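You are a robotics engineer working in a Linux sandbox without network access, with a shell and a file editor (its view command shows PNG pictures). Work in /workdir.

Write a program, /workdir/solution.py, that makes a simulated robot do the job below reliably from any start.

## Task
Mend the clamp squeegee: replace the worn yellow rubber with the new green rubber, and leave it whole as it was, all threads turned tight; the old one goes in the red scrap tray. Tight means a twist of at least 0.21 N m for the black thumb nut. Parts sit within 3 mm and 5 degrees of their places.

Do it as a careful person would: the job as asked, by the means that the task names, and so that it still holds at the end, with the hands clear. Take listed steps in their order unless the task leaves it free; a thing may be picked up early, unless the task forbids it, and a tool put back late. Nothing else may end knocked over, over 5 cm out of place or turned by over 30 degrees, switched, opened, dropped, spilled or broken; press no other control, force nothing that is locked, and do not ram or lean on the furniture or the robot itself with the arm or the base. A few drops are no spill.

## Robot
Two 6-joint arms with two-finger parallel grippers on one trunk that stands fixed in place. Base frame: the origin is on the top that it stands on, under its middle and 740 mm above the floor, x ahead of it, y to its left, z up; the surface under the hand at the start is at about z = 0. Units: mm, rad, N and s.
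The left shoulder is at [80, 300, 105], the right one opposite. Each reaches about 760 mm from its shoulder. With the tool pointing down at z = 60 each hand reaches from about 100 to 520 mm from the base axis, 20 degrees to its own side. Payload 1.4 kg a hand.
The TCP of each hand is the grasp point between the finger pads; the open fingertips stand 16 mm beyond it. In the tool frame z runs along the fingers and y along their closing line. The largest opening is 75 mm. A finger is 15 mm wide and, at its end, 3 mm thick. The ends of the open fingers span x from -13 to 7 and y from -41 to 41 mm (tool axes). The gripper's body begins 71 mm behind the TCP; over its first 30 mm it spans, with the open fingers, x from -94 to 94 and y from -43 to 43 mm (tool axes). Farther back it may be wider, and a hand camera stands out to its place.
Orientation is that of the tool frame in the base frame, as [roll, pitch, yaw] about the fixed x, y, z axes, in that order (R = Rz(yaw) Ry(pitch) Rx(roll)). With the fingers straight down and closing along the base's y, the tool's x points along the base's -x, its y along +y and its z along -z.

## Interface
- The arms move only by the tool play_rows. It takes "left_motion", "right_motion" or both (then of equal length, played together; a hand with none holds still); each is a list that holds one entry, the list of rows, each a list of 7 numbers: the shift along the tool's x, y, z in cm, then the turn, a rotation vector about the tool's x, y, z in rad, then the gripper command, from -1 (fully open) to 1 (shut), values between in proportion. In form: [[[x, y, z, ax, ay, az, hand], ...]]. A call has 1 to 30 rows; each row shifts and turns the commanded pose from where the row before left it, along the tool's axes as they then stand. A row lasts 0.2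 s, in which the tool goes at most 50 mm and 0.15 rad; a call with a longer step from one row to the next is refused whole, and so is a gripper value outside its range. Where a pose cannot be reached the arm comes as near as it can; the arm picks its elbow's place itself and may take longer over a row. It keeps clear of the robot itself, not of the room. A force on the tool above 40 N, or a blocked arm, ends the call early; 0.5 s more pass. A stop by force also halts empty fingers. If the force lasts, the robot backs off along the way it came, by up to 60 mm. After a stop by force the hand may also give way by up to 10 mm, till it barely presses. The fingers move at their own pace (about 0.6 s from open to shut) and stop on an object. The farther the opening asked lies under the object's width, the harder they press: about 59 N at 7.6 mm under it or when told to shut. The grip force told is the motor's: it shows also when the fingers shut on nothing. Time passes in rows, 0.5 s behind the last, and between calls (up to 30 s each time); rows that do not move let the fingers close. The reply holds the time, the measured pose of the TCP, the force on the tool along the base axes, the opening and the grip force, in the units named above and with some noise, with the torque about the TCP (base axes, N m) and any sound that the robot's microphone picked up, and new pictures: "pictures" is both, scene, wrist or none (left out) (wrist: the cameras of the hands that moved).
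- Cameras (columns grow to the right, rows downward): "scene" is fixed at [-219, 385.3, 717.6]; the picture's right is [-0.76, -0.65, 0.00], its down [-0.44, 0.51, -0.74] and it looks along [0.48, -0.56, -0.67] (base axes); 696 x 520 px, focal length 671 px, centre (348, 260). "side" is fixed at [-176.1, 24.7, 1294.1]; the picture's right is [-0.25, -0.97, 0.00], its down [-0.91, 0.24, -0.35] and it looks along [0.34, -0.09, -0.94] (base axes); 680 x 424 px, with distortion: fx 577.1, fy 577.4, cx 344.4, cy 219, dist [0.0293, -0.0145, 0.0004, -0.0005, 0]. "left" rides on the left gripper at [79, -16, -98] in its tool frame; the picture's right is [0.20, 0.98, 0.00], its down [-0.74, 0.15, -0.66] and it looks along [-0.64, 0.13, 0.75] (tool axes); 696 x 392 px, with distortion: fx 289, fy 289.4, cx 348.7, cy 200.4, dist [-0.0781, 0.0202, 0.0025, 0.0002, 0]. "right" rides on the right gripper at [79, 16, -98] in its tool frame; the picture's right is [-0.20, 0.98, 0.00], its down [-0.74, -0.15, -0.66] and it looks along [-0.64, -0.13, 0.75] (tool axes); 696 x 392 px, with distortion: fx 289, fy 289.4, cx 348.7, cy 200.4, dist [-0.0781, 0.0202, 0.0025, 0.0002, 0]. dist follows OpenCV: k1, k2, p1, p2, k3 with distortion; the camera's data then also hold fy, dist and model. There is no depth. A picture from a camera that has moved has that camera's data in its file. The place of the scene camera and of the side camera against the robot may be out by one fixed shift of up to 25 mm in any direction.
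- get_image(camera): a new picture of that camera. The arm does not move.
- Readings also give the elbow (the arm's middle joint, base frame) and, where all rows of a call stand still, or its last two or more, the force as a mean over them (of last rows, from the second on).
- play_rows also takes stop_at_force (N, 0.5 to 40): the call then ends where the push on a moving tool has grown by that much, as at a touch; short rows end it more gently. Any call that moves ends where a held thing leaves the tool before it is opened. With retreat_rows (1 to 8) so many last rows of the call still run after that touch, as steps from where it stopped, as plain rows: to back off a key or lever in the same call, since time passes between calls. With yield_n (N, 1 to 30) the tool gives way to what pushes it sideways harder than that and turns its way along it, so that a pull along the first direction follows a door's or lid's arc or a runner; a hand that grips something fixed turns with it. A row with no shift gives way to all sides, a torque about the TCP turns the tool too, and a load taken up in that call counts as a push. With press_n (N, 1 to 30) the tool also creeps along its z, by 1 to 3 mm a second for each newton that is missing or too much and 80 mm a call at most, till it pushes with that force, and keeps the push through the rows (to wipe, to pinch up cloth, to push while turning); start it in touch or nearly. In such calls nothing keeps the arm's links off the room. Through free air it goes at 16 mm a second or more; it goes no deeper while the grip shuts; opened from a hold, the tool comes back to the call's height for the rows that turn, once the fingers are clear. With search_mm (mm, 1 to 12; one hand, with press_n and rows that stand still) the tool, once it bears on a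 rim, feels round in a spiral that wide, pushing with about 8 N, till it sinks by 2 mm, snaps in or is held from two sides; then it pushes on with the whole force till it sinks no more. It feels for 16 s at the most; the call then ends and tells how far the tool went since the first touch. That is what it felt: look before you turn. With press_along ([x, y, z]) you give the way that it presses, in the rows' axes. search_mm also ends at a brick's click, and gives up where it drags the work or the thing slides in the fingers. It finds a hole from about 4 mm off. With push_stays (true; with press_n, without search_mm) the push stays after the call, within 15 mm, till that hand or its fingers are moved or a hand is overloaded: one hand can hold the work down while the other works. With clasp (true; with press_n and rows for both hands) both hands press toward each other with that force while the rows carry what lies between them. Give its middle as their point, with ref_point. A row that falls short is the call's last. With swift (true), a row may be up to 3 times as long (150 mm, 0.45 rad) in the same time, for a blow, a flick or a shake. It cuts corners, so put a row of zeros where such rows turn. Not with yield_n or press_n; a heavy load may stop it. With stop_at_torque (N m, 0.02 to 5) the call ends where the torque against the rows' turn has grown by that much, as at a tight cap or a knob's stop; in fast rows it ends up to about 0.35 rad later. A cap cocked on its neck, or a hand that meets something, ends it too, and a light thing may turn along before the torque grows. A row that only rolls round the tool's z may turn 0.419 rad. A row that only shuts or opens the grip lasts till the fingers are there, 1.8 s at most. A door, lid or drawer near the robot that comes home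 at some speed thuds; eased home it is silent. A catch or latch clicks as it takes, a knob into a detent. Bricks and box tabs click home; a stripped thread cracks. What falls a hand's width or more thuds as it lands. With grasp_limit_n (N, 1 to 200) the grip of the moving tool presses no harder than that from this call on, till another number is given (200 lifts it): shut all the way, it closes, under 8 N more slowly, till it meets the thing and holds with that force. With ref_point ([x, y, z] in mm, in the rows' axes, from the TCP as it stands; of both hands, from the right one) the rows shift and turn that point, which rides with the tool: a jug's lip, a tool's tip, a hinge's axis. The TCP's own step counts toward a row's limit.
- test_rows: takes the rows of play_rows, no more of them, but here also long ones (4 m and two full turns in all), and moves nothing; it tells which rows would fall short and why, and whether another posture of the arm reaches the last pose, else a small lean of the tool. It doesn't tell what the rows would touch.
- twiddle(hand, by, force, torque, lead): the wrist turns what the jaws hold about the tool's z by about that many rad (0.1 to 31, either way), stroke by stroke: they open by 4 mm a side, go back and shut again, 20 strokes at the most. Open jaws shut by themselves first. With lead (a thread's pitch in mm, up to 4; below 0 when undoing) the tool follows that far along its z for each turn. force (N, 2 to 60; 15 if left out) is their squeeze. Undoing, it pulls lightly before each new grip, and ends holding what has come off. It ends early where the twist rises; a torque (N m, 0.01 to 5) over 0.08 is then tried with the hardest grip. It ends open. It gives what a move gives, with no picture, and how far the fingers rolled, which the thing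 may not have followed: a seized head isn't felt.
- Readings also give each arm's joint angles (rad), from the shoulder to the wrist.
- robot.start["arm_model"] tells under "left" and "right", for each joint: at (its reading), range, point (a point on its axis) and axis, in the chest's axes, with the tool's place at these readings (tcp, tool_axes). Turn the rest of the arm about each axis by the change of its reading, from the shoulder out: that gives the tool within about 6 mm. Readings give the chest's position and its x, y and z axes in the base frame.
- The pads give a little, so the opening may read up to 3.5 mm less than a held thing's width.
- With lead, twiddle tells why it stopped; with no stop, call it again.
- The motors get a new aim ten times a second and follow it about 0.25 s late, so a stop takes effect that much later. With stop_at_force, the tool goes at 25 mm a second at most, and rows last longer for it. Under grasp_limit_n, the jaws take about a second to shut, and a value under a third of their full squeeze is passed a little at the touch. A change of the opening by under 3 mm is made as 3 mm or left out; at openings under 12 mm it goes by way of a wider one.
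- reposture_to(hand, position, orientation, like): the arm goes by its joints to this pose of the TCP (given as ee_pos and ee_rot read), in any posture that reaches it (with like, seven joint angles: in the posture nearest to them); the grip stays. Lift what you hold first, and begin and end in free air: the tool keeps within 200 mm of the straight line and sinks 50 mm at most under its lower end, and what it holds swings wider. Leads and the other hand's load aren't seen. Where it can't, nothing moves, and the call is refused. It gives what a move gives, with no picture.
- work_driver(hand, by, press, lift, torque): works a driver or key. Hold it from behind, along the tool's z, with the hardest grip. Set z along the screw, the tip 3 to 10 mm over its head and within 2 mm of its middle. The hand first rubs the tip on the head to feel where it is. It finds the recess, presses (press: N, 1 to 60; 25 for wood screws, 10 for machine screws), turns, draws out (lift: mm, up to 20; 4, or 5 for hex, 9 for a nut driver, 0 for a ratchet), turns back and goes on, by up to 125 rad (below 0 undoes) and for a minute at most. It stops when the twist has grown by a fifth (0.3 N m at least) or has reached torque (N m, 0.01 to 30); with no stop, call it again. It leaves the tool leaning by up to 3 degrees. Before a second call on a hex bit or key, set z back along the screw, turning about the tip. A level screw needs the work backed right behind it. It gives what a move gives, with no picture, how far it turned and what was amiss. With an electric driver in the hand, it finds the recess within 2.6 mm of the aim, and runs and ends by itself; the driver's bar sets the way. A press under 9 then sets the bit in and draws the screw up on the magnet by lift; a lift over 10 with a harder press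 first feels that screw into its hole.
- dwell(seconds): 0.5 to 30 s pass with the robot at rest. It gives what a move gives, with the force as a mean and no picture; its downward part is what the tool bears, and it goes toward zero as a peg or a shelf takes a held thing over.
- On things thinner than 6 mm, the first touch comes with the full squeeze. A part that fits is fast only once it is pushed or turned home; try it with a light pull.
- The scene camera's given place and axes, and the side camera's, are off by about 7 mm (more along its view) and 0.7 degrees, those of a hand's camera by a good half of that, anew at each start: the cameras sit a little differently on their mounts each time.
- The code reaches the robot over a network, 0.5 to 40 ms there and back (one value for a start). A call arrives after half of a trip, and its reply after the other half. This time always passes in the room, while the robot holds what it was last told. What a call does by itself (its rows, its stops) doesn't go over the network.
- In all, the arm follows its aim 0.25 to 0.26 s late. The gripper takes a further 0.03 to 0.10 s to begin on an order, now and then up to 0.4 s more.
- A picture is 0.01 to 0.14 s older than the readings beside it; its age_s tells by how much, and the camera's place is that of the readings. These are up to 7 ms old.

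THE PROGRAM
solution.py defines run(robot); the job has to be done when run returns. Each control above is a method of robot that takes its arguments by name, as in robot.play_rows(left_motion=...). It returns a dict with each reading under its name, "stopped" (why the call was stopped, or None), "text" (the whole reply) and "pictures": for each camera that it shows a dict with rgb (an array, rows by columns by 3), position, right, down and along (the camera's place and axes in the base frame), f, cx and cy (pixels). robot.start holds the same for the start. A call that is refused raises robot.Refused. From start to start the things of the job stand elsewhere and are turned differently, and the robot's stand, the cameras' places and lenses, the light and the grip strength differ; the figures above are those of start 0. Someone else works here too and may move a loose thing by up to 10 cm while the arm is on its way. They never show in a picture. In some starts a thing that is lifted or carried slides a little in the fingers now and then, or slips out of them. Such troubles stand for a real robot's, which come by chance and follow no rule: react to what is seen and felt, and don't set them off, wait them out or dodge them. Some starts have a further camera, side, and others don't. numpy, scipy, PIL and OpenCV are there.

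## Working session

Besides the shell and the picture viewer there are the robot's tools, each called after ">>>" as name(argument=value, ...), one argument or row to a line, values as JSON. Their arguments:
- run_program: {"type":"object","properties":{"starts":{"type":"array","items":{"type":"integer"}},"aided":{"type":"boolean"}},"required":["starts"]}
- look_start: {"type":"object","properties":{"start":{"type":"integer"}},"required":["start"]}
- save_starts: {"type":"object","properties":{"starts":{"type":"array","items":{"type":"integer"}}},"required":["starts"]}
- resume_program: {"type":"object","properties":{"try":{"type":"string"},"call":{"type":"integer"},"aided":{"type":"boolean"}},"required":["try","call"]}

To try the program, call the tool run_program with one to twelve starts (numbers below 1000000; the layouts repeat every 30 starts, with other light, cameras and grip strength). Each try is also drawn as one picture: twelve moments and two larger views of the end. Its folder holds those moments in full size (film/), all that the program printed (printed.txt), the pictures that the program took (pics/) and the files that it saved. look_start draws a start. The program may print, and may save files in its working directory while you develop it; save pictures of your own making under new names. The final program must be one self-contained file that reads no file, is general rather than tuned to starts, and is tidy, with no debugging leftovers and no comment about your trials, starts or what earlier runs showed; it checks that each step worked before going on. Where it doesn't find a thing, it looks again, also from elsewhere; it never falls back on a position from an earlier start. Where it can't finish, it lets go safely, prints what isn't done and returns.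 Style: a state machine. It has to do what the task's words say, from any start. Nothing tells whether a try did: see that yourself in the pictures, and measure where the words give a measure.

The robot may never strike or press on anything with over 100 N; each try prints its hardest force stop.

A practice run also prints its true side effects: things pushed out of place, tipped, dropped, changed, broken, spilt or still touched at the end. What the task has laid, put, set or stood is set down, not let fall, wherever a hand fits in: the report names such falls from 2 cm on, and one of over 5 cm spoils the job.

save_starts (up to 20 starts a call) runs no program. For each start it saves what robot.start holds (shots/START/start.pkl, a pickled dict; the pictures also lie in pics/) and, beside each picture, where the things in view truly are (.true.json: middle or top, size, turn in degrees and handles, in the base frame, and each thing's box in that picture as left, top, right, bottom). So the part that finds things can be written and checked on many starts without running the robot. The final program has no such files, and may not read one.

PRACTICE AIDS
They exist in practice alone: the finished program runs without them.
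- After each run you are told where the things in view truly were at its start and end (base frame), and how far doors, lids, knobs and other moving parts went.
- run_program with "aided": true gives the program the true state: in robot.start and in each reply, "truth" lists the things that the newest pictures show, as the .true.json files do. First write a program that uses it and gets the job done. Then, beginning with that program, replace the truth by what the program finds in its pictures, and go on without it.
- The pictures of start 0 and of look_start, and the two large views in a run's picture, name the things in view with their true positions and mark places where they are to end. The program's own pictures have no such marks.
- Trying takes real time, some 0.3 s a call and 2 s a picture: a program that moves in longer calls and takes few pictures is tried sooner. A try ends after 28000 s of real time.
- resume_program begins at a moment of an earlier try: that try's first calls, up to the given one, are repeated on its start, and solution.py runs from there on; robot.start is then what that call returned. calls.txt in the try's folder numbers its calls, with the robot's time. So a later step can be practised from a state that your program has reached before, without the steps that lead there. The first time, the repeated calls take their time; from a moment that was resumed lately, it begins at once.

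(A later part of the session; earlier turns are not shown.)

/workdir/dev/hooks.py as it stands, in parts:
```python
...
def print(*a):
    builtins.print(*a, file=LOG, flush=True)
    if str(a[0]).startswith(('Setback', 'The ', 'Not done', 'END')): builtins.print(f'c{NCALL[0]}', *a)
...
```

```bash
cd /workdir/dev; cat src/g_job.py
```

```text
# ---------------------------------------------------------------- the job

LEAD = 1 / (2 * np.pi)   # how far the studs' thread moves a nut per radian
HALF_STROKE = 1.65       # the wrist turns a nut from this far on one side of its middle to the other
NUT_OPENING = 40.0
TWIST_WANTED, TWIST_ENOUGH = 0.35, 0.27   # N m; both leave a margin over the 0.21 asked for
FEELERS = [(0, 0), (0, -2), (0, 2), (1.7, -1), (-1.7, 1), (1.7, 1), (-1.7, -1), (0, -4), (0, 4)]   # round a stud
MOST_SETBACKS = 8        # in any one state


class State(Enum):
    SURVEY = 'find the squeegee'
    UNDO_RIGHT_NUT = 'take off the right nut'
    UNDO_LEFT_NUT = 'take off the left nut'
    REMOVE_BAR = 'lift off the clamp bar'
    SCRAP_OLD = 'lay the worn rubber in the scrap tray'
    FIT_NEW = 'put the new rubber on the studs'
    FIT_BAR = 'put the clamp bar back'
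    START_RIGHT_NUT = 'start the right nut'
    START_LEFT_NUT = 'start the left nut'
    TIGHTEN_LEFT_NUT = 'tighten the left nut'
    TIGHTEN_RIGHT_NUT = 'tighten the right nut'
    INSPECT = 'check the mended squeegee'
    DONE = 'done'
    RECOVER = 'empty the hands'
    GIVE_UP = 'let go and report'
    FAILED = 'failed'


STEPS = list(State)[:list(State).index(State.DONE) + 1]


class Job(Bench):
    """The state machine. Each step starts from where the things are, so it can be tried again."""

    def __init__(self, robot):
        super().__init__(robot)
        self.state = self.interrupted = State.SURVEY
        self.setbacks = dict.fromkeys(State, 0)

    def step(self):
        right_nut, left_nut = self.nuts
        action, *arguments = {
            State.SURVEY: (self.survey,),
            State.UNDO_RIGHT_NUT: (self.remove_nut, right_nut),
            State.UNDO_LEFT_NUT: (self.remove_nut, left_nut),
            State.REMOVE_BAR: (self.clear_away, self.bar),
            State.SCRAP_OLD: (self.scrap_old,),
            State.FIT_NEW: (self.fit_strip, self.new, PLATE_TOP),
            State.FIT_BAR: (self.fit_strip, self.bar, RUBBER_TOP),
            State.START_RIGHT_NUT: (self.start_nut, right_nut),
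            State.START_LEFT_NUT: (self.start_nut, left_nut),
            State.TIGHTEN_LEFT_NUT: (self.tighten_nut, left_nut),
            State.TIGHTEN_RIGHT_NUT: (self.tighten_nut, right_nut),
            State.INSPECT: (self.inspect,),
            State.RECOVER: (self.recover,),
            State.GIVE_UP: (self.give_up,)}[self.state]
        try:
            if self.state in STEPS:
                self.interrupted = self.state
                self.find_lost_things()
            self.state = action(*arguments) or STEPS[STEPS.index(self.state) + 1]
        except (Setback, self.robot.Refused) as setback:
            print(f'Setback ({self.state.value}): {setback}')
            if getattr(setback, 'thing', None):
                setback.thing.lost = True
            self.setbacks[self.interrupted] += 1
            self.state = State.RECOVER if self.setbacks[self.interrupted] <= MOST_SETBACKS else State.GIVE_UP

    # ------------------------------------------------------------ setbacks

    def find_lost_things(self):
        for thing in self.things:
            if thing.lost and thing is not self.board and self.state is not State.SURVEY:
                self.find(thing)

    def open_and_rise(self, arm):
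        """Let go where the hand is, after lowering its load onto whatever lies beneath."""
        part = arm.load
        if part:
            gap = part.bottom() - self.floor(part, apply(part.place(), part.corners), 1)
            if arm.grips() and gap > 0:
                arm.move(at(z=-gap) @ arm.tool(), step=4, free=False)
            self.unload(arm)
        if arm.width < NUT_OPENING - 2 or arm.opening == 0:
            arm.grip(max(NUT_OPENING, arm.width + GAPE))
        arm.unsure += 100
        arm.move(raised(arm.tool(), CLEAR_HEIGHT), step=8, settle=True)
        self.jostle()

    def empty_hand(self, arm):
        if arm.load and arm.grips() and not self.on_studs(arm.load):
            self.park(arm.load)
        elif arm.is_out():
            self.open_and_rise(arm)

    def recover(self):
        for arm in self.arms:
            self.empty_hand(arm)
        return self.interrupted

    def give_up(self):
        for arm, action in product(self.arms, (self.empty_hand, self.open_and_rise, self.withdraw)):
            try:
                action(arm)
            except (Setback, self.robot.Refused) as setback:
                print(f'Setback ({self.state.value}): {setback}')
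        print('Not done: ' + '; '.join(state.value for state in STEPS[STEPS.index(self.interrupted):-1]))
        return State.FAILED

    # ------------------------------------------------------------ turning nuts

    def over_nut(self, nut, turn):
        return at(*nut.pose[:3, 3], self.right.bearing(nut.pose) + turn) @ nut.grasp

    def reach_nut(self, nut):
        """Bring the open fingers round a nut on its stud."""
        arm = self.right
        self.use(arm)
        self.travel(arm, self.over_nut(nut, 0), opening=NUT_OPENING + 4, look=True)
        nut.unsettle(0.3, 1, 0, 0)
        self.watch(arm, nut)
        self.align(arm, nut, lambda: self.over_nut(nut, 0), 1.1)

    def grip_nut(self, nut, turn, look):
        """Open, wind the wrist back to that turn and grip the nut anew."""
        arm = self.right
        arm.grip(NUT_OPENING)
        arm.move(*[self.over_nut(nut, share * turn) for share in (0, 0.5, 1)], turn=0.36, swift=True, free=False, look=look)
        if look:
            self.jostle()
            nut.unsettle(0, 0.5, 0, 0)
            self.watch(arm, nut)
            if norm((self.over_nut(nut, turn) - arm.tool())[:3, 3]) > 2.2:
                self.align(arm, nut, lambda: self.over_nut(nut, turn), 1.1)
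        arm.grip(0, grasp_limit_n=nut.squeeze)
        if abs(arm.width - nut.width) > 3:
            raise Setback('is not in the fingers', nut)

    def turn_nut(self, nut, angle, rate, **options):
        """Turn the gripped nut about its axis, following the thread; tells why it stopped early, if so."""
        arm = self.right
        grasp = inv(nut.pose) if nut.holder else nut.grasp
        arc = [arm.aim() @ inv(grasp) @ at(z=LEAD * turn, yaw=turn) @ grasp
               for turn in np.linspace(0, angle, 2 + int(abs(angle) / rate))[1:]]
        return arm.move(*arc, turn=0.4, swift=True, free=False, rest=2, **options)

    def comes_off(self):
        """Pull at the gripped nut, too lightly to lift the squeegee; tells whether it followed alone."""
        arm = self.right
        height = arm.tool()[2, 3]
        start = at(z=height - arm.aim()[2, 3]) @ arm.aim()
        arm.move(at(z=8) @ start, free=False, rest=2)
        if arm.tool()[2, 3] > height + 4.2:
            arm.move(at(z=12) @ start, free=False, look=True)
            if not self.squeegee_rises(arm):
                return True
        arm.move(start, step=5, free=False)
        return False

    def unscrew(self, nut):
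        arm = self.right
        self.reach_nut(nut)
        for stroke in range(20):
            self.grip_nut(nut, -HALF_STROKE, look=stroke % 3 == 2)
            self.turn_nut(nut, 2 * HALF_STROKE, 0.3)
            nut.pose[2, 3] = min(nut.pose[2, 3] + LEAD * 2 * HALF_STROKE, STUD_TOP - 2)
            if nut.pose[2, 3] > BAR_TOP + 4:
                on_stud = nut.pose
                nut.pose = at(*(arm.tool() @ inv(nut.grasp))[:2, 3], on_stud[2, 3])
                self.take(arm, nut)
                if self.comes_off():
                    return
                self.unload(arm)
                nut.pose, nut.doubt = on_stud, nut.spread(0.3, 0.5, 0, 0)
        raise Setback('does not come off', nut)

    def wrench(self, nut, idle):
        """Tighten in small steps until the twist suffices or the fingers slip; returns the most felt."""
        arm, felt, most = self.right, [0.0, 0.0], 0.0
        self.grip_nut(nut, 0.7, look=False)
        for _ in range(24):
            self.turn_nut(nut, -0.06, 0.1)
            felt.append(arm.twist - idle)
            most = max(most, np.median(felt[-3:]))
            if most >= TWIST_WANTED or norm((arm.aim() - arm.tool())[:2, 3]) > 4:
                break
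        return most

    # ------------------------------------------------------------ taking apart

    def survey(self):
        for arm in (self.left, self.right):
            self.use(arm)
            self.find_board(arm)

    def clear_away(self, part):
        """Lay a part aside unless it is out of the way of the work on the handle already."""
        work = footprint(apply(self.handle.pose, rectangle(-45, 100, -110, 110, 0)), 1)
        if part.holder or cv2.intersectConvexConvex(work, footprint(apply(part.pose, part.corners), 1))[0] > 0:
            self.park(part)

    def remove_nut(self, nut):
        if self.on_studs(nut):
            self.unscrew(nut)
        self.clear_away(nut)

    def in_tray(self, part):
        corners = apply(inv(self.tray.pose) @ part.pose, part.corners)
        return not part.lost and bool((abs(corners) < [53, 123, 20]).all())

    def scrap_old(self):
        def in_the_middle():
            return self.tray.pose @ at(10, 0, TRAY_FLOOR)

        self.make_sure_of(self.tray)
        if not self.in_tray(self.old):
            arm = self.fetch(self.old, in_the_middle())
            self.carry(arm, in_the_middle())
            self.watch(arm, self.tray)
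            self.set_down(arm, in_the_middle())
        if not self.in_tray(self.old):
            raise Setback('does not lie in the tray', self.old)

    # ------------------------------------------------------------ putting together

    def seated(self, part, height):
        return not part.lost and self.on_studs(part) and apply(part.place(), part.holes)[:, 2].max() < height + 2.5

    def pick_to_fit(self, part):
        """Take a part in the right hand as fitting needs it, after laying it down anew as often as needed."""
        arm = self.right
        for _ in range(5):
            if part is self.bar and np.cos(yaw_of(part.pose @ part.grasp @ DOWN) - arm.bearing(part.pose)) < -0.3:
                part.pose = part.pose @ at(yaw=np.pi)   # its ends are alike
            grasp = self.grasp_for(arm, part, self.handle.pose @ at(z=PLATE_TOP))
            if grasp is not None and part.can_be_fitted_with(grasp):
                return self.pick(arm, part, grasp)
            self.park(part)
        raise Setback('cannot be gripped for fitting', part)

    def thread_strip(self, part):
        """Bring the held rubber or bar onto both studs, feeling round for them where it misses."""
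        arm = self.right
        self.carry(arm, self.handle.pose @ at(-45, -35))   # from here the plate's corner shows
        self.watch(arm, self.handle)
        self.carry(arm, self.handle.pose)
        for x, y in FEELERS:
            self.align(arm, part, lambda: self.handle.pose @ at(x, y, STUD_TOP + 5) @ inv(part.pose), 0.7)
            arm.move(self.handle.pose @ at(x, y, STUD_TOP - 7) @ inv(part.pose), step=1.5, free=False, look=True)
            self.watch(arm, part)
            if self.seated(part, STUD_TOP - 5):
                return
            self.lift(arm, STUD_TOP + 1)
        raise Setback('does not go on the studs', part)

    def fit_strip(self, part, height):
        """Thread the rubber or the bar onto the studs and lower it to its seat."""
        arm = self.right
        if self.seated(part, height):
            return
        for other in (*self.nuts, self.bar):
            if other is not part:
                self.clear_away(other)
        self.pick_to_fit(part)
        if not self.on_studs(part):
            self.thread_strip(part)
        for shake in (False, True):
            arm.move(self.handle.pose @ at(z=height - 4) @ inv(part.pose), step=2, settle=shake, free=False, look=True)
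            self.jostle()
            self.watch(arm, part)
            if self.seated(part, height + 2):
                self.release(arm, height)
                break
        else:
            self.lift(arm, STUD_TOP + 2)
        if part.holder or not self.seated(part, height):
            raise Setback('does not reach its seat', part)

    def start_nut(self, nut):
        """Set a nut on its stud and turn it until the thread holds it."""
        arm = self.right

        def over(x, y, z, turn=HALF_STROKE):
            place = self.handle.pose @ at(x, nut.stud + y, z)
            return at(*place[:3, 3], arm.bearing(place) + turn + yaw_of(DOWN @ nut.pose)) @ inv(nut.pose)

        if self.on_studs(nut):
            return
        self.pick_to_fit(nut)
        self.carry(arm, over(0, 0, STUD_TOP, 0) @ nut.pose)
        for x, y in FEELERS[:7]:
            if tilt_of(DOWN @ nut.pose) > 12 * DEG:
                raise Setback('is askew in the fingers', nut)
            arm.move(over(x, y, STUD_TOP + 6))
            self.align(arm, nut, lambda: over(x, y, STUD_TOP + 4), 0.8)
            arm.move(over(x, y, STUD_TOP - 6), step=1.5, free=False)
            self.turn_nut(nut, -2 * HALF_STROKE, 0.2, look=True)
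            self.jostle()
            self.watch(arm, nut)
            if not self.comes_off():
                return self.release(arm, min(nut.bottom(), STUD_TOP - 2))
        raise Setback('does not take the thread', nut)

    def tighten_nut(self, nut):
        """Run a nut down in long strokes until it bears, then turn it on slowly by the twist felt."""
        arm, idle = self.right, [0.0]
        self.start_nut(nut)
        self.reach_nut(nut)
        for stroke in range(22):
            self.grip_nut(nut, HALF_STROKE, look=stroke % 3 == 2)
            rate = 0.3 if nut.pose[2, 3] > BAR_TOP + 1.8 else 0.15
            stopped = self.turn_nut(nut, -2 * HALF_STROKE, rate, stop_at_torque=0.2)
            nut.pose = raised(at(z=-LEAD * 2 * HALF_STROKE) @ nut.pose, BAR_TOP)
            if not stopped:
                idle.append(arm.twist)
                continue
            self.open_and_rise(arm)
            self.reach_nut(nut)
            twist = self.wrench(nut, np.median(idle)) if self.seated(nut, BAR_TOP) else 0
            if twist >= TWIST_ENOUGH:
                print(f'The {nut.name} is tight at {twist:.2f} N m.')
                return self.open_and_rise(arm)
        raise Setback('does not get tight', nut)

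    def inspect(self):
        for part, height in ((self.new, PLATE_TOP), (self.bar, RUBBER_TOP), *[(nut, BAR_TOP) for nut in self.nuts]):
            self.make_sure_of(part)
            if not self.seated(part, height):
                raise Setback('is not in its place', part)
        self.make_sure_of(self.old)
        self.scrap_old()
        for arm in self.arms:
            self.withdraw(arm)
        print('The squeegee is mended.')


def run(robot):
    job = Job(robot)
    while job.state not in (State.DONE, State.FAILED):
        job.step()
```

```bash
cd /workdir/dev; cat src/e_scene.py; cat build.sh; cat hooks.py
```

```text
# ---------------------------------------------------------------- what the cameras tell

NARROW, WIDE, WIDEST = (8, 4, 2.5), (20, 12, 6, 3, 2.5), (40, 30, 20, 12, 8, 4, 2.5)   # search windows, pixels
Edges = namedtuple('Edges', 'points pixels normals weights contrast noise kinds')


def spot(sights, marks, area, yaws, cell, count=1):
    """The likeliest poses of a pattern of marks within an area, in the frame of the cameras' poses.

    The pictures are laid flat at each mark's height, and the pattern is tried at every place and yaw.
    """
    reach = int(max(norm(np.array(face)[:, :2]).max() for _, face in marks) / cell) + 8
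    xs, ys = [np.arange(low - reach * cell, high + reach * cell, cell) for low, high in (area[:2], area[2:])]
    ground = np.dstack(np.meshgrid(xs, ys))
    plans = []
    for material, face in marks:
        votes, voters = 0, 0
        for view, camera in sights:
            points = apply(inv(camera), np.insert(ground, 2, face[0][2], axis=2))
            pixels = view.project(points)
            shown = view.sees(pixels) & (points[..., 2] > 20)
            votes += shown * (1.3 * looks_like(view.colours(pixels), material, view.level) - 0.3)
            voters += shown
        plans.append(np.float32(votes / np.maximum(voters, 1)))
    best, best_yaw = -np.inf, 0
    for yaw in yaws:
        score = 0
        for plan, (_, face) in zip(plans, marks):
            stencil = np.zeros((2 * reach + 1,) * 2, np.float32)
            cv2.fillPoly(stencil, [np.int32(16 * (apply(at(yaw=yaw), face)[:, :2] / cell + reach))], 1, shift=4)
            rim = cv2.dilate(stencil, np.ones((9, 9), np.uint8)) - stencil
            score += cv2.matchTemplate(plan, stencil - 0.6 * rim, cv2.TM_CCORR) / stencil.sum() / len(marks)
        best, best_yaw = np.maximum(best, score), np.where(score > best, yaw, best_yaw)
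    found = []
    for _ in range(count):
        row, column = np.unravel_index(np.argmax(best), best.shape)
        if best[row, column] > 0.1:
            found.append(at(xs[column + reach], ys[row + reach], 0, best_yaw[row, column]))
        cv2.circle(best, (int(column), int(row)), int(18 / cell), -1, -1)
    return found


def footprint(points, margin):
    hull = cv2.convexHull(np.float32(points[:, :2]))
    return cv2.convexHull(np.float32(hull + circle(0, 0, 0, margin)[::3, :2]).reshape(-1, 2))


class Scene:
    """The things on the board, and where they are thought to be."""

    def __init__(self):
        self.board, self.handle, self.tray, self.bar = Board(), Handle(), Tray(), Bar()
        self.old = Rubber('worn rubber', at(z=PLATE_TOP), 'yellow')
        self.new = Rubber('new rubber', at(-20, 335, PLATE_TOP, np.pi / 2), 'green')
        self.nuts = [Nut('right nut', STUDS[0]), Nut('left nut', STUDS[1])]
        self.things = [self.board, self.handle, self.tray, self.old, self.new, self.bar, *self.nuts]

    def on_studs(self, part):
        holes = apply(inv(self.handle.pose) @ part.place(), part.holes)
        near = np.hypot(holes[:, 0], abs(holes[:, 1]) - STUDS[1]) < 4.5
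        return bool(near.all() and holes[:, 2].max() < STUD_TOP - 0.5)

    def riders(self):
        """The parts that go wherever the handle goes."""
        return [part for part in self.things if isinstance(part, Part) and not part.holder and self.on_studs(part)]

    def jostle(self):
        """Allow for the squeegee's play between its cleats after it was touched."""
        self.handle.unsettle(1.2, 0, 0, 0.6)
        for part in self.riders():
            part.unsettle(0.25, 0, 0, 0.15)

    def floor(self, part, points, margin):
        """The height of the highest thing but `part` within `margin` of the points, as seen from above."""
        outline = footprint(points, margin)
        bodies = [apply(thing.place(), shape.vertices) for thing in self.things if thing is not part
                  for shape in thing.shapes if not shape.hollow]
        return max([0.0] + [body[:, 2].max() for body in bodies
                            if cv2.intersectConvexConvex(outline, cv2.convexHull(np.float32(body[:, :2])))[0] > 0])

    def room(self, part, points):
        """How far each set of points stays from all things but `part`; below zero, one is inside."""
        gaps = [(apply(inv(thing.place()), points) @ shape.walls[:, :3].T + shape.walls[:, 3]).max(-1).min(-1)
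                for thing in self.things if thing is not part for shape in thing.shapes if shape.solid]
        return np.min(gaps, axis=0)

    def try_poses(self, arm, view, thing, guesses, deviations):
        """Fit a thing from each of the guesses, and take the best fit if it beats the present one."""
        def clearness(fit):
            return fit.edges[thing].contrast @ fit.fitting[thing] / (len(fit.fitting[thing]) + ENOUGH_POINTS)

        fits = []
        for guess in guesses:
            fits.append(Fit(self, arm, view, WIDE, (thing, guess, deviations)))
            if fits[-1].matches[thing] > 0.9:
                return fits[-1].accept()
        fits += [Fit(self, arm, view, NARROW[1:], (thing, fit.nudged(thing), deviations))
                 for fit in sorted(fits, key=clearness)[-6:]]
        best = max(fits, key=lambda fit: clearness(fit) * (1 + fit.matches[thing]))
        if best.matches[thing] > max(0.6, thing.match + 0.1):
            best.accept()


class Fit:
    """The arm's errors and the things' poses that lay the outlines best on a hand camera's picture.

    With a `trial` (a thing, a guess of its pose, and deviations) only that thing is moved.
    """

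    def __init__(self, scene, arm, view, windows, trial=None):
        self.scene, self.arm, self.view, self.trial = scene, arm, view, trial
        self.riders = scene.riders()
        self.starts = {thing: thing.pose for thing in scene.things}
        doubts = {thing: thing.doubt for thing in scene.things}
        if trial:
            thing, self.starts[trial[0]], deviations = trial
            axes = np.kron(np.eye(2), thing.pose[:3, :3].T @ self.starts[thing][:3, :3])
            doubts = {thing: axes.T @ thing.spread(*deviations) @ axes}
        self.blocks = {thing: slice(10 + 6 * k, 16 + 6 * k) for k, thing in enumerate(doubts)}
        root = block_diag(np.linalg.cholesky(arm.grown_doubt()) * (not trial), *map(np.linalg.cholesky, doubts.values()))
        state = np.zeros(len(root))
        for window in windows:
            poses = self.in_camera(root @ state)
            self.edges = {thing: self.find_edges(thing, poses, window) for thing in self.blocks}
            trust = 0.15 * np.concatenate([edges.weights for edges in self.edges.values()])
            for tolerance in (window / 2, window / 4, window / 5):
                misses, slopes = self.linearise(root @ state)
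                miss, slopes = np.concatenate(list(misses.values())), slopes @ root
                weighted = slopes.T * trust / (1 + (miss / max(tolerance, 0.7)) ** 2) ** 2
                information = weighted @ slopes + np.eye(len(root))
                state = state - np.linalg.solve(information, weighted @ miss + state)
        self.change, self.doubt = root @ state, root @ np.linalg.solve(information, root.T)
        self.strain, self.misses = state @ state, self.linearise(self.change)[0]
        self.fitting = {thing: (abs(self.misses[thing]) < 0.5 + 1.5 * edges.noise) & (edges.weights > 0)
                        for thing, edges in self.edges.items()}
        self.matches = {thing: thing.judge(edges.points, edges.kinds, self.fitting[thing])
                        if len(edges.points) >= ENOUGH_POINTS else 0.0 for thing, edges in self.edges.items()}

    def camera(self, change):
        return self.arm.tool(self.arm.errors + change[:10]) @ self.arm.mount

    def poses(self, change):
        poses = {thing: start @ from_twist(change[self.blocks[thing]]) if thing in self.blocks else start
                 for thing, start in self.starts.items()}
        shift = poses[self.scene.handle] @ inv(self.scene.handle.pose)
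        return {thing: shift @ pose if thing in self.riders else pose for thing, pose in poses.items()}

    def in_camera(self, change):
        camera = self.camera(change)
        return {thing: inv(self.arm.mount if thing.holder else camera) @ pose
                for thing, pose in self.poses(change).items()}

    def find_edges(self, thing, poses, window):
        """A thing's visible outline points, and the edges that the picture has near them."""
        pieces = [Edges(np.zeros((0, 3)), np.zeros((0, 2)), np.zeros((0, 2)), [], [], [], np.zeros(0, str))]
        for shape in (shape for shape in thing.shapes if shape.inner):
            points, pixels, normals = shape.outline(self.view, poses[thing])
            if not len(points):
                continue
            shown = self.view.sees(pixels[None])[0]
            for other, pose in poses.items():
                eye, targets = inv(pose)[:3, 3], apply(inv(pose) @ poses[thing], points)
                if other is thing and shape.solid and shape.inner == 'any':   # no edge shows against more of the same
                    targets = 2 * targets - eye
                for cover in other.shapes:
                    if cover.solid and cover is not shape and not (shape.hollow and other is thing):
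                        shown &= ~cover.covers(eye, targets, -0.4 if other is thing else 0.6)
            if shown.any():
                points, pixels, normals = points[shown], pixels[shown], normals[shown]
                offsets, quality, contrast = self.view.find_edges(pixels, normals, shape.inner, shape.outer, window)
                weights = quality * (quality > 0.2) / shape.noise ** 2
                pieces.append(Edges(points, pixels + offsets[:, None] * normals, normals, weights, contrast,
                                    [shape.noise] * len(points), [shape.kind] * len(points)))
        return Edges(*map(np.concatenate, zip(*pieces)))

    def linearise(self, change):
        """By how many pixels each thing's points miss their edges, and how that varies with `change`."""
        camera, poses, project = self.camera(change), self.in_camera(change), self.view.project
        motion = np.array([to_twist(inv(camera) @ self.camera(change[:10] + 1e-5 * unit)) for unit in np.eye(10)]) * 1e5
        misses, slopes = {}, []
        for thing, edges in self.edges.items():
            seen = apply(poses[thing], edges.points)
            miss, *nudged = [((project(seen + nudge) - edges.pixels) * edges.normals).sum(1)
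                             for nudge in (0, *1e-3 * np.eye(3))]
            pull = (np.array(nudged) - miss).T * 1e3
            slope = np.zeros((len(seen), len(change)))
            for body in (thing, self.scene.handle) if thing in self.riders and not self.trial else (thing,):
                along = pull @ poses[body][:3, :3]
                slope[:, self.blocks[body]] = np.c_[along, np.cross(apply(inv(poses[body]), seen), along)]
            if not thing.holder:
                slope[:, :10] = -np.c_[pull, np.cross(seen, pull)] @ motion.T
            misses[thing] = miss
            slopes.append(slope)
        return misses, np.vstack(slopes)

    def nudged(self, thing):
        """The thing's pose, shifted by a few millimetres to where most of its outline lies on edges."""
        pose, poses = self.poses(self.change)[thing], self.in_camera(self.change)

        def support(other):
            edges = self.find_edges(thing, {**poses, thing: poses[thing] @ inv(pose) @ other}, 2)
            return edges.contrast.sum()
        return max((at(x, y) @ pose for x, y in product(np.linspace(-6, 6, 9), repeat=2)), key=support)

    def merit(self):
        return sum(fitting.sum() for fitting in self.fitting.values()) - self.strain

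    def missed(self):
        """The things that should show in the picture, but do not."""
        return [thing for thing, fitting in self.fitting.items()
                if len(fitting) >= 2 * ENOUGH_POINTS and fitting.mean() < 0.3 and self.matches[thing] <= FAIR]

    def accept(self):
        for thing, match in self.matches.items():
            thing.match, thing.lost = match, match <= FAIR and (thing.lost or thing in self.missed())
        seen = [thing for thing in self.blocks if thing.seen]
        if not self.trial and any(not thing.holder for thing in seen):
            self.arm.errors, self.arm.doubt = self.arm.errors + self.change[:10], self.doubt[:10, :10]
            self.arm.sighted_at = self.arm.joints
        if not self.trial and any(thing in self.riders for thing in seen):
            seen.append(self.scene.handle)
        for thing, block in self.blocks.items():
            if thing in seen:
                thing.doubt = self.doubt[block, block]
            else:
                self.change[block] = 0
        for thing, pose in self.poses(self.change).items():
            thing.pose = from_twist(to_twist(pose))

#!/bin/bash
# usage: build.sh [RESUME_PKL] [UNTIL] [extra.py]
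cd /workdir/dev
cat src/[a-z]_*.py dbg.py > core.py
( cat src/[a-z]_*.py dbg.py hooks.py $3; echo "RESUME='$1'; UNTIL='$2'; QUIET=${QUIET:-0}" ) > ../solution.py
python3 -m pyflakes ../solution.py 2>/dev/null | head; python3 -c "import ast;ast.parse(open('/workdir/solution.py').read())"
import sys, types, traceback, builtins
LOG = open('log.txt', 'w')
def print(*a):
    builtins.print(*a, file=LOG, flush=True)
    if str(a[0]).startswith(('Setback', 'The ', 'Not done', 'END')): builtins.print(f'c{NCALL[0]}', *a)
_accept, _play, _rises = Fit.accept, Arm.play, Bench.squeegee_rises
def callers(skip=('fit', 'look', 'watch', 'move', 'play', 'grip', 'step', 'run', 'main', '<lambda>', 'callers', 'work')):
    return '/'.join([f.name for f in traceback.extract_stack() if f.filename.endswith('solution.py') and f.name not in skip][-2:])
def accept(self):
    arm = self.arm
    prior = dict(errors=arm.errors, doubt=arm.doubt, sighted_at=arm.sighted_at, things={t.name: (t.pose, t.doubt) for t in self.scene.things})
    _accept(self); n = snap(self, prior)
    if self.trial: print(f'  #{n} try', ms(self), ps(self.trial[0].place())); return
    print(f'  #{n}', ps(arm.tool(), 1), ms(self), 's%.0f' % self.strain,
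          ('load' + ps(arm.load.place()) + ' in' + ps(arm.load.grasp @ arm.load.pose) + ' H' + ps(self.scene.handle.pose)) if arm.load else '')
    if ORIGIN: print('     T', true_places())
def rises(self, arm):
    doubt = self.handle.doubt; self.handle.unsettle(0, 3, 2.5, 0)
    fit = max((Fit(self, arm, arm.view(), windows) for windows in (NARROW, WIDE)), key=Fit.merit); self.handle.doubt = doubt
    z = apply(fit.poses(fit.change)[self.handle], Part.holes)[:, 2]
    print(f'  #{snap(fit, None)} RISES', z, ms(fit)); return _rises(self, arm)
def play(self, commands, *a, **k):
    out = _play(self, commands, *a, **k); r = self.reply; s = self.side
    print(f"{r['time_s']:.0f} c{NCALL[0]} {s[0]} {callers()}", ps(self.tool(), 1), 'd', ps(inv(self.aim() @ DOWN) @ self.tool(), 1), 'F', np.round(r.get(s + '_mean force', self.force), 1), 'Mz', r[s + '_moment'][2], 'w', self.width, r[s + '_grasp_force'],
          'STOP ' + str(out) if out else '', ' '.join(f'{k}={v}' for k, v in r.items() if 'sound' in k or 'heard' in k))
    return out
Fit.accept, Arm.play, Bench.squeegee_rises = accept, play, rises
NCALL, TRUTH, ORIGIN = [0], [[]], []
def true_places():
    if not ORIGIN: return ''
    return ' '.join('%s(%.0f %.0f %.0f y%.0f t%.0f)' % (t['name'][:4], *apply(inv(ORIGIN[0]), t['centre']), t['yaw'] + 90 - yaw_of(ORIGIN[0]) / DEG, t['tilt']) for t in TRUTH[0] if 'centre' in t and 'board' not in t['name'] and 'leaf' not in t['name'])
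class Counting:
    def __init__(s, robot): s.r = robot; s.start = robot.start; s.Refused = robot.Refused
    def __getattr__(s, name):
        f = getattr(s.r, name)
        def g(**k):
            NCALL[0] += 1; r = f(**k)
            if r.get('truth'): TRUTH[0] = r['truth']
            odd = [l for l in r['text'].split('\n') if ('sound' in l or 'heard' in l or 'short' in l) and 'truth' not in l]
            if odd: print('   TEXT', odd)
            return r
        return g
def attach(job, robot): job.robot = job.left.robot = job.right.robot = robot
_step = Job.step
def step(self):
    robot = self.robot; attach(self, None); pickle.dump((self, NCALL[0], robot.start), open(f'cp_{NCALL[0]:03d}_{self.state.name}.pkl', 'wb')); attach(self, robot)
    print('=====', self.state.name, 'call', NCALL[0])
    if self.state.name == UNTIL: raise SystemExit
    return _step(self)
Job.step = step
def run(robot):
    m = types.ModuleType(__name__); m.__dict__.update(globals()); sys.modules[__name__] = m
    robot = Counting(robot)
    if RESUME:
        job, NCALL[0], robot.start = pickle.load(open(RESUME, 'rb')); attach(job, robot)
    else: job = Job(robot)
    ORIGIN.extend(at(*t['centre'][:2], 0, (t['yaw'] + 90) * DEG) for t in robot.start.get('truth', []) if t['name'] == 'clamp bar')
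    try: main(job)
    except SystemExit: pass
    finally: LOG.flush()
def main(job):
    while job.state not in (State.DONE, State.FAILED): job.step()
    print('END', job.state.name, {k.name: v for k, v in job.setbacks.items() if v})
```

```bash
cd /workdir/dev; cat src/b_vision.py; cat off.py; cat dbg.py; cat moved.py seg.sh; ls; ls ../runs | tail -30
```

```text
# ---------------------------------------------------------------- pictures

def ramp(value, zero, one):
    return np.clip((value - zero) / (one - zero), 0, 1)


def looks_like(rgb, material, level):
    """How well colours match a material (0 to 1); '~name' stands for anything else."""
    if material[0] == '~':
        return 1 - looks_like(rgb, material[1:], level)
    green = rgb[..., 1] + 4
    r, b, light = np.log((rgb[..., 0] + 4) / green), np.log((rgb[..., 2] + 4) / green), green / level
    ruddy = r + 0.45 * b
    if material == 'wood':
        return (ramp(r, .02, .08) * ramp(ruddy, .14, .07) * ramp(b, -.12, -.2)
                * ramp(b, -.8, -.62) * ramp(light, .35, .55))
    if material == 'mat':
        return ramp(r, .02, -.06) * ramp(r, -.45, -.3)
    if material == 'green':
        return ramp(r, -.18, -.3) * ramp(r + b, -.42, -.56)
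    if material == 'red':
        return ramp(r, .5, .7) * ramp(b, -.6, -.45)
    if material == 'yellow':
        return ramp(b, -.48, -.62) * ramp(r, .42, .32) * ramp(r, 0, .1) * ramp(light, .35, .5)
    if material == 'brown':
        return ramp(ruddy, .04, .1) * ramp(r, .7, .55) * ramp(light, .85, .65)
    if material == 'black':
        return ramp(light, .62, .42) * ramp(ruddy, .12, .06) * ramp(r, -.2, -.1)
    if material == 'metal':
        return ramp(b, -.24, -.12) * ramp(abs(r - .02), .16, .09) * ramp(light, .3, .45)
    if material == 'dark':   # black, or grey where it shines
        return np.maximum(looks_like(rgb, 'black', level), looks_like(rgb, 'metal', level) * ramp(light, .95, .75))
    return np.ones_like(green)


class View:
    """One picture with its lens; `hidden` marks the pixels that the fingers cover."""

    def __init__(self, picture):
        self.rgb = picture['rgb'].astype(np.float32)
        self.size = np.array(self.rgb.shape[1::-1])
        self.focal = np.array([picture['f'], picture.get('fy', picture['f'])])
        self.centre = np.array([picture['cx'], picture['cy']])
        self.dist = picture.get('dist', np.zeros(5))
        axes = np.array([picture['right'], picture['down'], picture['along']]).T
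        self.told_pose = rigid(picture['position'], Rotation.from_matrix(axes).as_matrix())
        self.hidden = np.zeros(self.rgb.shape[:2], np.uint8)
        self.level = 160.0

    def project(self, points):
        """Pixels of points given in the camera's axes."""
        xy = np.clip(points[..., :2] / np.maximum(points[..., 2:], 1e-3), -2, 2)
        x, y = xy[..., 0], xy[..., 1]
        k1, k2, p1, p2, k3 = self.dist
        r2 = x * x + y * y
        radial = 1 + r2 * (k1 + r2 * (k2 + r2 * k3))
        bent = [x * radial + 2 * p1 * x * y + p2 * (r2 + 2 * x * x),
                y * radial + 2 * p2 * x * y + p1 * (r2 + 2 * y * y)]
        return np.stack(bent, axis=-1) * self.focal + self.centre

    def colours(self, pixels):
        return cv2.remap(self.rgb, pixels.astype(np.float32), None, cv2.INTER_LINEAR,
                         borderMode=cv2.BORDER_REPLICATE)

    def sees(self, pixels):
        return cv2.remap(self.hidden, pixels.astype(np.float32), None, cv2.INTER_NEAREST,
                         borderMode=cv2.BORDER_CONSTANT, borderValue=255) == 0

    def find_edges(self, pixels, normals, inner, outer, window):
        """Offset along each normal to the best edge from `inner` to `outer`, its quality and its contrast."""
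        steps = np.arange(-window - 3, window + 3.01, 0.5)
        line = pixels[:, None] + steps[None, :, None] * normals[:, None]
        across = (normals[:, ::-1] * [-1, 1])[:, None]
        profile = sum(self.colours(line + shift * across) for shift in (-1.2, 0, 1.2)) / 3
        seen = self.sees(line)
        smooth = ndimage.uniform_filter1d(profile, 3, axis=1)
        inside, outside = smooth[:, 2:-10], smooth[:, 10:-2]
        change = (outside - inside) / (norm(outside - inside)[..., None] + 1e-6)
        slope = 2 * ndimage.gaussian_filter1d(profile, 1.4, axis=1, order=1)
        before, here, after = [(slope[:, 6 + k:len(steps) - 6 + k] * change).sum(2) for k in (-1, 0, 1)]
        if outer == 'lighter':
            beyond = ramp(outside[..., 1] / (inside[..., 1] + 1), 1.08, 1.25)
        else:
            beyond = looks_like(outside, outer, self.level)
        quality = (looks_like(inside, inner, self.level) * beyond
                   * ramp(here / ramp(inside.max(2), -60, 100), 1.5, 6) * (here >= before) * (here > after)
                   * (seen[:, 2:-10] & seen[:, 6:-6] & seen[:, 10:-2]))
        offsets = steps[6:-6]
        contrast = quality * np.sqrt(np.maximum(here, 0))
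        best = np.arange(len(pixels)), np.argmax(contrast * (1 - 0.4 * (offsets / window) ** 2), axis=1)
        fine = 0.25 * (after - before)[best] / np.maximum((2 * here - before - after)[best], 1e-6)
        return offsets[best[1]] + np.clip(fine, -0.25, 0.25), quality[best], contrast[best]


class Shape:
    """A convex solid or flat face whose outline shows as an edge from `inner` to `outer`.

    A face shows only on the side from which its corners run anticlockwise; a hole not from a low angle.
    """

    def __init__(self, vertices, inner=None, outer='any', noise=0.5, kind='side', hollow=False):
        self.vertices = np.array(vertices, float)
        self.inner, self.outer, self.noise, self.kind = inner, outer, noise, kind
        self.middle = self.vertices.mean(axis=0)
        self.flat = np.ptp(self.vertices[:, 2]) < 1e-6
        self.hollow, self.solid = hollow, not (self.flat or hollow)
        if self.flat:
            order = np.arange(len(self.vertices))
            self.edges = np.c_[order, np.roll(order, -1)]
            self.up = np.sign(np.linalg.det(np.diff(self.vertices[:3, :2], axis=0)))
            return
        hull = ConvexHull(self.vertices)
        self.planes = hull.equations
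        self.walls = np.unique(self.planes.round(6), axis=0)
        creases = [(np.delete(corners, k), (face, other))
                   for face, corners in enumerate(hull.simplices)
                   for k, other in enumerate(hull.neighbors[face])
                   if other > face and abs(self.planes[face] - self.planes[other]).max() > 1e-6]
        self.edges, self.faces = map(np.array, zip(*creases))

    def outline(self, view, pose):
        """Points on the outline as seen with `pose` in the camera, their pixels and normals."""
        eye = inv(pose)[:, 3]
        if self.flat:
            sight = eye[:3] - self.middle
            edges = self.edges if self.up * sight[2] > 0.35 * norm(sight) * (self.kind == 'hole') else self.edges[:0]
        else:
            facing = self.planes @ eye > 0
            edges = self.edges[facing[self.faces[:, 0]] != facing[self.faces[:, 1]]]
        first, last = self.vertices[edges[:, 0]], self.vertices[edges[:, 1]]
        counts = np.ceil(norm(last - first) / 0.7).astype(int)
        edge = np.repeat(np.arange(len(edges)), counts)
        rank = np.arange(len(edge)) - (np.cumsum(counts) - counts)[edge] + 0.5
        step = (last - first)[edge] / counts[edge, None]
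        points = first[edge] + rank[:, None] * step
        pixels = view.project(apply(pose, points))
        along = view.project(apply(pose, points + step)) - pixels
        in_picture = (apply(pose, points)[:, 2] > 20) & ((pixels > 3) & (pixels < view.size - 4)).all(1)
        length = norm(along) * in_picture
        spacing = np.clip(length.sum() / 24, 1, 4)
        keep = np.diff(np.cumsum(length) // spacing, prepend=0) > 0
        points, pixels = points[keep], pixels[keep]
        normals = along[keep, ::-1] * [-1, 1] / length[keep, None]
        outward = pixels - view.project(apply(pose, points + 0.01 * (self.middle - points)))
        return points, pixels, normals * np.sign((normals * outward).sum(1))[:, None]

    def covers(self, eye, points, margin):
        """Which of the points this solid, grown by `margin`, hides from the eye."""
        height = self.walls[:, :3] @ eye + self.walls[:, 3] - margin
        rate = (points - eye) @ self.walls[:, :3].T
        cut = -height / np.where(abs(rate) < 1e-9, 1e-9, rate)
        enter, leave = np.where(rate < 0, cut, 0).max(1), np.where(rate >= 0, cut, 9).min(1)
        return (enter < leave) & (enter < 1)


def box(x0, x1, y0, y1, z0, z1, radius=0.0):
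    corners = np.array([(x, y, z) for x in (x0 + radius, x1 - radius)
                        for y in (y0 + radius, y1 - radius) for z in (z0 + radius, z1 - radius)])
    if not radius:
        return corners
    angles = np.linspace(0, np.pi / 2, 5)
    octant = np.unique(np.round([(np.cos(e) * np.cos(a), np.cos(e) * np.sin(a), np.sin(e))
                                 for e in angles for a in angles], 9), axis=0)
    return np.vstack([c + radius * octant * np.sign(c - corners.mean(0)) for c in corners])


def rectangle(x0, x1, y0, y1, z):
    return [(x0, y0, z), (x1, y0, z), (x1, y1, z), (x0, y1, z)]


def circle(x, y, z, radius):
    angles = np.arange(24) * np.pi / 12
    return np.c_[x + radius * np.cos(angles), y + radius * np.sin(angles), np.full(24, z)]


def cylinder(x, y, z0, z1, radius):
    return np.vstack([circle(x, y, z0, radius), circle(x, y, z1, radius)])


from core import *
from scipy.optimize import least_squares
from mont import mont
class Fake:
    def __init__(s,n): s.start=pickle.load(open(f'/workdir/shots/{n%30}/start.pkl','rb'))
_f={}
def state(run,i,prior=False):
    f=pickle.load(open(f'/workdir/runs/{run}/fit/{i:03d}.pkl','rb'))
    n=int(run.split('start')[1].split('_')[0])%30
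    n=n if n<20 else 0
    if n not in _f: _f[n]=Fake(n)
    J=Job(_f[n]); A=getattr(J,f['side']); A.joints,A.errors,A.mount,A.width=f['joints'],f['errors'].copy(),f['mount'],f['width']; A.plan=A.sighted_at=A.joints
    A.reply=dict(pictures={f['side']:f['pic']}); A.doubt=np.diag((A.ERROR_DRIFT*2+1e-4)**2)
    for t in J.things:
        P,held,m=f['things'][t.name]; t.pose=P
        if held: t.holder=A; A.load=t; t.pose=inv(A.tool())@P; t.doubt=t.spread(1,1,1,1); t.squash(A.width)
    if prior:
        p=f['prior']; A.errors,A.doubt,A.sighted_at=p['errors'],p['doubt'],p['sighted_at']
        for t in J.things: t.pose,t.doubt=p['things'][t.name]
    return J,A,A.view()
def rays(v,U):
    K=np.array([[v.focal[0],0,v.centre[0]],[0,v.focal[1],v.centre[1]],[0,0,1]])
    n=cv2.undistortPointsIter(np.array(U,float).reshape(-1,1,2),K,np.array(v.dist,float),None,None,(3,30,1e-9)).reshape(-1,2);return np.c_[n,np.ones(len(n))]

def crop(fit,thing,r=45,s=4):
    im=overlay(fit,s); c=fit.view.project(apply(fit.in_camera(fit.change)[thing],thing.corners.mean(0)))
    im=cv2.copyMakeBorder(im,r*s,r*s,r*s,r*s,cv2.BORDER_CONSTANT); x,y=np.int32(np.clip(c,0,fit.view.size-1)*s)
    im=im[y:y+2*r*s,x:x+2*r*s].copy(); cv2.putText(im,'%.2f'%fit.matches[thing],(4,16),0,.55,(255,255,255),2); return im
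def sheet(ims,cols=5):
    ims=list(ims)+[np.zeros_like(ims[0])]*(-len(ims)%cols)
    cv2.imwrite('/workdir/tmp/m.png',np.vstack([np.hstack(ims[i:i+cols]) for i in range(0,len(ims),cols)])[...,::-1])

# ---- development hooks
import pickle, os, time, copy
np.set_printoptions(precision=2, suppress=True, linewidth=220)
U6 = np.array([1, 1, 1, 1 / DEG, 1 / DEG, 1 / DEG])
FITS = []
SHORT = {'board': 'B', 'handle': 'H', 'scrap tray': 'T', 'worn rubber': 'old', 'new rubber': 'new', 'clamp bar': 'bar', 'right nut': 'n0', 'left nut': 'n1'}
def ps(T, tool=False):
    T = T @ DOWN if tool else T
    if tilt_of(T) > 2.6: return '(%.1f %.1f %.1f | upside %.0f)' % (*T[:3, 3], tilt_of(T) / DEG)
    e = to_twist(at(yaw=-yaw_of(T)) @ T)[3:] / DEG
    return '(%.1f %.1f %.1f | %.1f %.1f %.1f)' % (*T[:3, 3], e[0], e[1], yaw_of(T) / DEG)
def ms(fit): return ' '.join(f"{SHORT[t.name]}:{m:.2f}{'!' if t in fit.missed() else ''}" for t, m in fit.matches.items() if len(fit.fitting[t]) >= 24)
def overlay(fit, s=1.25):
    im = cv2.resize(np.clip(fit.view.rgb, 0, 255).astype(np.uint8), None, fx=s, fy=s, interpolation=cv2.INTER_CUBIC)
    for th, f in fit.edges.items():
        for u, n, w, e, ok in zip(f[1], f[2], f[3], fit.misses[th], fit.fitting[th]):
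            p = u + n * e
            cv2.circle(im, tuple(np.int32((p + .5) * s)), 0 if w == 0 else 1, (0, 255, 255) if w == 0 else (0, 0, 255) if ok else (255, 0, 255), -1)
    return im
def snap(fit, prior):
    n = len(FITS); arm = fit.arm; FITS.append(None)
    os.makedirs('fit', exist_ok=True)
    pickle.dump(dict(side=arm.side, pic=arm.reply['pictures'][arm.side], tool=arm.tool(), mount=arm.mount, width=arm.width, prior=prior,
                     joints=arm.joints, errors=arm.errors, things={t.name: (t.place(), bool(t.holder), t.match) for t in fit.scene.things}), open(f'fit/{n:03d}.pkl', 'wb'))
    cv2.imwrite(f'fit/{n:03d}.jpg', overlay(fit)[..., ::-1], [1, 92])
    return n
import sys,re,numpy as np
for run in sys.argv[1:]:
    print('--',run); last={}; c=''; st=''
    for l in open(f'/workdir/runs/{run}/log.txt'):
        if l.startswith('====='): st=l.split()[1]
        m=re.match(r'\d+ (c\d+)',l)
        if m: c=m.group(1)
        if ' try ' in l or 'Setback' in l or 'TEXT' in l or ('!' in l): print(st,c,l.strip()[:170])
#!/bin/bash
# seg.sh RUN FROM TO THING
awk -v a=" c$2 " -v b=" c$3 " 'index($0,a){p=1} p{print} index($0,b){exit}' /workdir/runs/$1/log.txt | python3 -c "
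import sys,re
for l in sys.stdin:
    if l.startswith('     T'): print('     T',*re.findall(r'(?:$4)[^(]*\([^)]*\)',l))
    else: print(l.rstrip()[:${W:-200}])"
an1.py
an2.py
an3.py
an4.py
base0.py
build.sh
conv.py
core.py
dbg.py
dimfit.py
exp1.py
exp2.py
exp3.py
exp4.py
exp5.py
exp6.py
expbase.py
flip.pkl
hooks.py
kin.py
mont.py
moved.py
off.py
seg.sh
src
src_v1
t1.py
t2.py
t3.py
t4.py
t_l.py
t_nut.py
t_s.py
vis0.py
vis1.py
x1.py
005_start0
005_start11
006_start0
007_start0
008_start0
008_start3
009_start3
010_start3
011_start3
012_start3
013_start0
013_start1
013_start11
013_start2
013_start4
013_start7
014_start2
014_start4
015_start2
015_start4
016_start4
017_start4
018_start10
018_start12
018_start13
018_start5
018_start6
018_start7
018_start8
018_start9
```

```bash
cd /workdir; ls runs/018_start9 | head -40; ls runs/018_start9/film; python3 - <<'E'
import json,glob
for n in range(20):
    t=json.load(open(glob.glob(f'shots/{n}/pics/*scene.true.json')[0]))
    t=t['things'] if isinstance(t,dict) and 'things' in t else t
    d={x['name']:x for x in t}
    print(n,[(k[:12],[round(v) for v in x['centre']],round(x['yaw'])) for k,x in d.items() if 'centre' in x and ('new' in k or 'clamp bar' in k or 'leaf' in k)])
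E
```

```text
calls.txt
cp_000_SURVEY.pkl
cp_003_UNDO_RIGHT_NUT.pkl
cp_070_UNDO_LEFT_NUT.pkl
cp_138_REMOVE_BAR.pkl
cp_149_SCRAP_OLD.pkl
cp_160_FIT_NEW.pkl
cp_171_RECOVER.pkl
cp_175_RECOVER.pkl
cp_179_GIVE_UP.pkl
cp_179_RECOVER.pkl
film
film.png
fit
log.txt
pics
printed.txt
solution.py
00_0s.png
01_27s.png
02_48s.png
03_73s.png
04_100s.png
05_120s.png
06_156s.png
07_187s.png
08_235s.png
09_294s.png
10_345s.png
11_414s.png
0 [('new green ru', [296, 210, 22], -2), ('clamp bar', [306, -115, 32], -92), ('squeegee lea', [543, -64, 133], -91)]
1 [('new green ru', [308, 170, 22], -5), ('clamp bar', [299, -156, 32], -95), ('squeegee lea', [562, -199, 133], -97)]
2 [('new green ru', [310, 148, 22], -5), ('clamp bar', [301, -178, 32], -95), ('squeegee lea', [558, -199, 133], -92)]
3 [('new green ru', [291, 215, 22], 5), ('clamp bar', [342, -107, 32], -85), ('squeegee lea', [604, -110, 133], -85)]
4 [('new green ru', [326, 153, 22], 0), ('clamp bar', [345, -173, 32], -90), ('squeegee lea', [599, -234, 133], -88)]
5 [('new green ru', [277, 157, 22], 3), ('clamp bar', [312, -167, 32], -87), ('squeegee lea', [554, -144, 133], -87)]
6 [('new green ru', [329, 148, 22], -7), ('clamp bar', [311, -177, 32], -97), ('squeegee lea', [557, -212, 133], -93)]
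7 [('new green ru', [310, 125, 22], -6), ('clamp bar', [296, -200, 32], -96), ('squeegee lea', [549, -228, 133], -94)]
8 [('new green ru', [331, 189, 22], 2), ('clamp bar', [363, -135, 32], -88), ('squeegee lea', [608, -150, 133], -85)]
9 [('new green ru', [291, 209, 22], 4), ('clamp bar', [334, -114, 32], -86), ('squeegee lea', [578, -2, 133], -90)]
10 [('new green ru', [260, 222, 22], 5), ('clamp bar', [305, -100, 32], -85), ('squeegee lea', [556, -84, 133], -88)]
11 [('new green ru', [311, 245, 22], 6), ('clamp bar', [366, -76, 32], -84), ('squeegee lea', [616, -77, 133], -87)]
12 [('new green ru', [262, 221, 22], 6), ('clamp bar', [314, -101, 32], -84), ('squeegee lea', [576, -57, 133], -85)]
13 [('new green ru', [323, 200, 22], -3), ('clamp bar', [328, -125, 32], -93), ('squeegee lea', [585, -182, 133], -89)]
14 [('new green ru', [307, 221, 22], 2), ('clamp bar', [338, -103, 32], -88), ('squeegee lea', [587, -125, 133], -88)]
15 [('new green ru', [302, 222, 22], 5), ('clamp bar', [348, -100, 32], -85), ('squeegee lea', [599, -101, 133], -90)]
16 [('new green ru', [324, 234, 22], 3), ('clamp bar', [358, -90, 32], -87), ('squeegee lea', [606, -103, 133], -91)]
17 [('new green ru', [292, 199, 22], -2), ('clamp bar', [298, -127, 32], -92), ('squeegee lea', [545, -116, 133], -94)]
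18 [('new green ru', [295, 196, 22], 0), ('clamp bar', [315, -129, 32], -90), ('squeegee lea', [571, -79, 133], -92)]
19 [('new green ru', [322, 203, 22], -4), ('clamp bar', [322, -123, 32], -94), ('squeegee lea', [574, -160, 133], -95)]
```

View /workdir/start0/pics/000_scene.png

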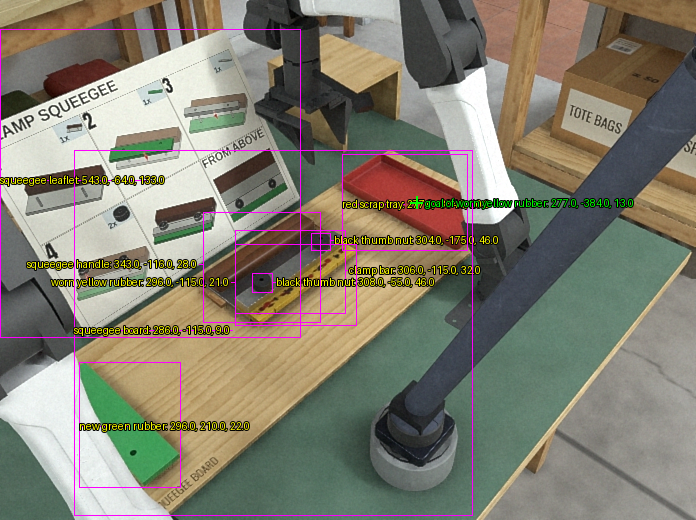

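```bash
cd /workdir; grep -h "TEXT" runs/018_*/log.txt | cut -c1-600 | sort | uniq -c | sort -rn | head -12; sed -n 160,175p runs/018_start12/calls.txt | cut -c1-400; cat runs/018_start12/printed.txt | cut -c1-400 | head -30
```

```text
     13    TEXT ['right hand out of reach, approached as far as the arm can: row 1 (row 1: the arm would meet the other arm; short by 11.0 mm and 0.052 rad)']
     12    TEXT ['right hand out of reach, approached as far as the arm can: row 1 (row 1: the arm would meet the other arm; short by 12.0 mm and 0.052 rad)']
     11    TEXT ['right hand out of reach, approached as far as the arm can: row 1 (row 1: the arm would meet the other arm; short by 11.0 mm and 0.035 rad)']
      8    TEXT ['right hand out of reach, approached as far as the arm can: row 1 (row 1: the arm would meet the other arm; short by 10.0 mm and 0.035 rad)']
      5    TEXT ['right hand out of reach, approached as far as the arm can: row 1 (row 1: the arm would meet the other arm; short by 8.0 mm and 0.035 rad)']
      4    TEXT ['right hand out of reach, approached as far as the arm can: row 1 (row 1: the arm would meet the other arm; short by 9.0 mm and 0.035 rad)']
      4    TEXT ['right hand out of reach, approached as far as the arm can: row 1 (row 1: the arm would meet the other arm; short by 12.0 mm and 0.035 rad)']
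      4    TEXT ['right hand out of reach, approached as far as the arm can: row 1 (row 1: the arm would meet the other arm; short by 10.0 mm and 0.052 rad)']
      3    TEXT ['right hand out of reach, approached as far as the arm can: row 2 (row 2: the arm would meet the other arm; short by 5.0 mm and 0.017 rad)']
      3    TEXT ['right hand out of reach, approached as far as the arm can: row 2 (row 2: the arm would meet the other arm; short by 4.0 mm and 0.017 rad)']
      3    TEXT ['right hand out of reach, approached as far as the arm can: row 1 (row 1: the arm would meet the other arm; short by 6.0 mm and 0.035 rad)']
      3    TEXT ['right hand out of reach, approached as far as the arm can: row 1 (row 1: the arm would meet the other arm; short by 14.0 mm and 0.052 rad)']
160 355.2 s play_rows
161 357.4 s play_rows
162 359.0 s play_rows
163 360.2 s play_rows
164 362.6 s play_rows
165 369.2 s play_rows
166 370.2 s play_rows
167 371.1 s play_rows
168 372.2 s play_rows
169 373.1 s play_rows
170 374.1 s play_rows
171 378.1 s play_rows
172 381.4 s play_rows
173 383.2 s play_rows
174 383.9 s play_rows
175 384.6 s play_rows
c172 Setback (put the new rubber on the studs): the new rubber is not where it was
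c193 Setback (put the new rubber on the studs): the new rubber does not come up
c197 Setback (empty the hands): the new rubber does not come up
c201 Setback (empty the hands): the new rubber does not come up
c205 Setback (empty the hands): the new rubber does not come up
c209 Setback (empty the hands): the new rubber does not come up
c213 Setback (empty the hands): the new rubber does not come up
c217 Setback (empty the hands): the new rubber does not come up
c221 Setback (empty the hands): the new rubber does not come up
c225 Setback (let go and report): the new rubber does not come up
c227 Setback (let go and report): the right arm stopped in row 16 (right hand): the force on the tool passed its limit at 45 N (the readings are from after the stop) (forearm on the other arm); the commanded pose is now the measured one
c230 Not done: put the new rubber on the studs; put the clamp bar back; start the right nut; start the left nut; tighten the left nut; tighten the right nut; check the mended squeegee
c230 END FAILED {'FIT_NEW': 9}
```

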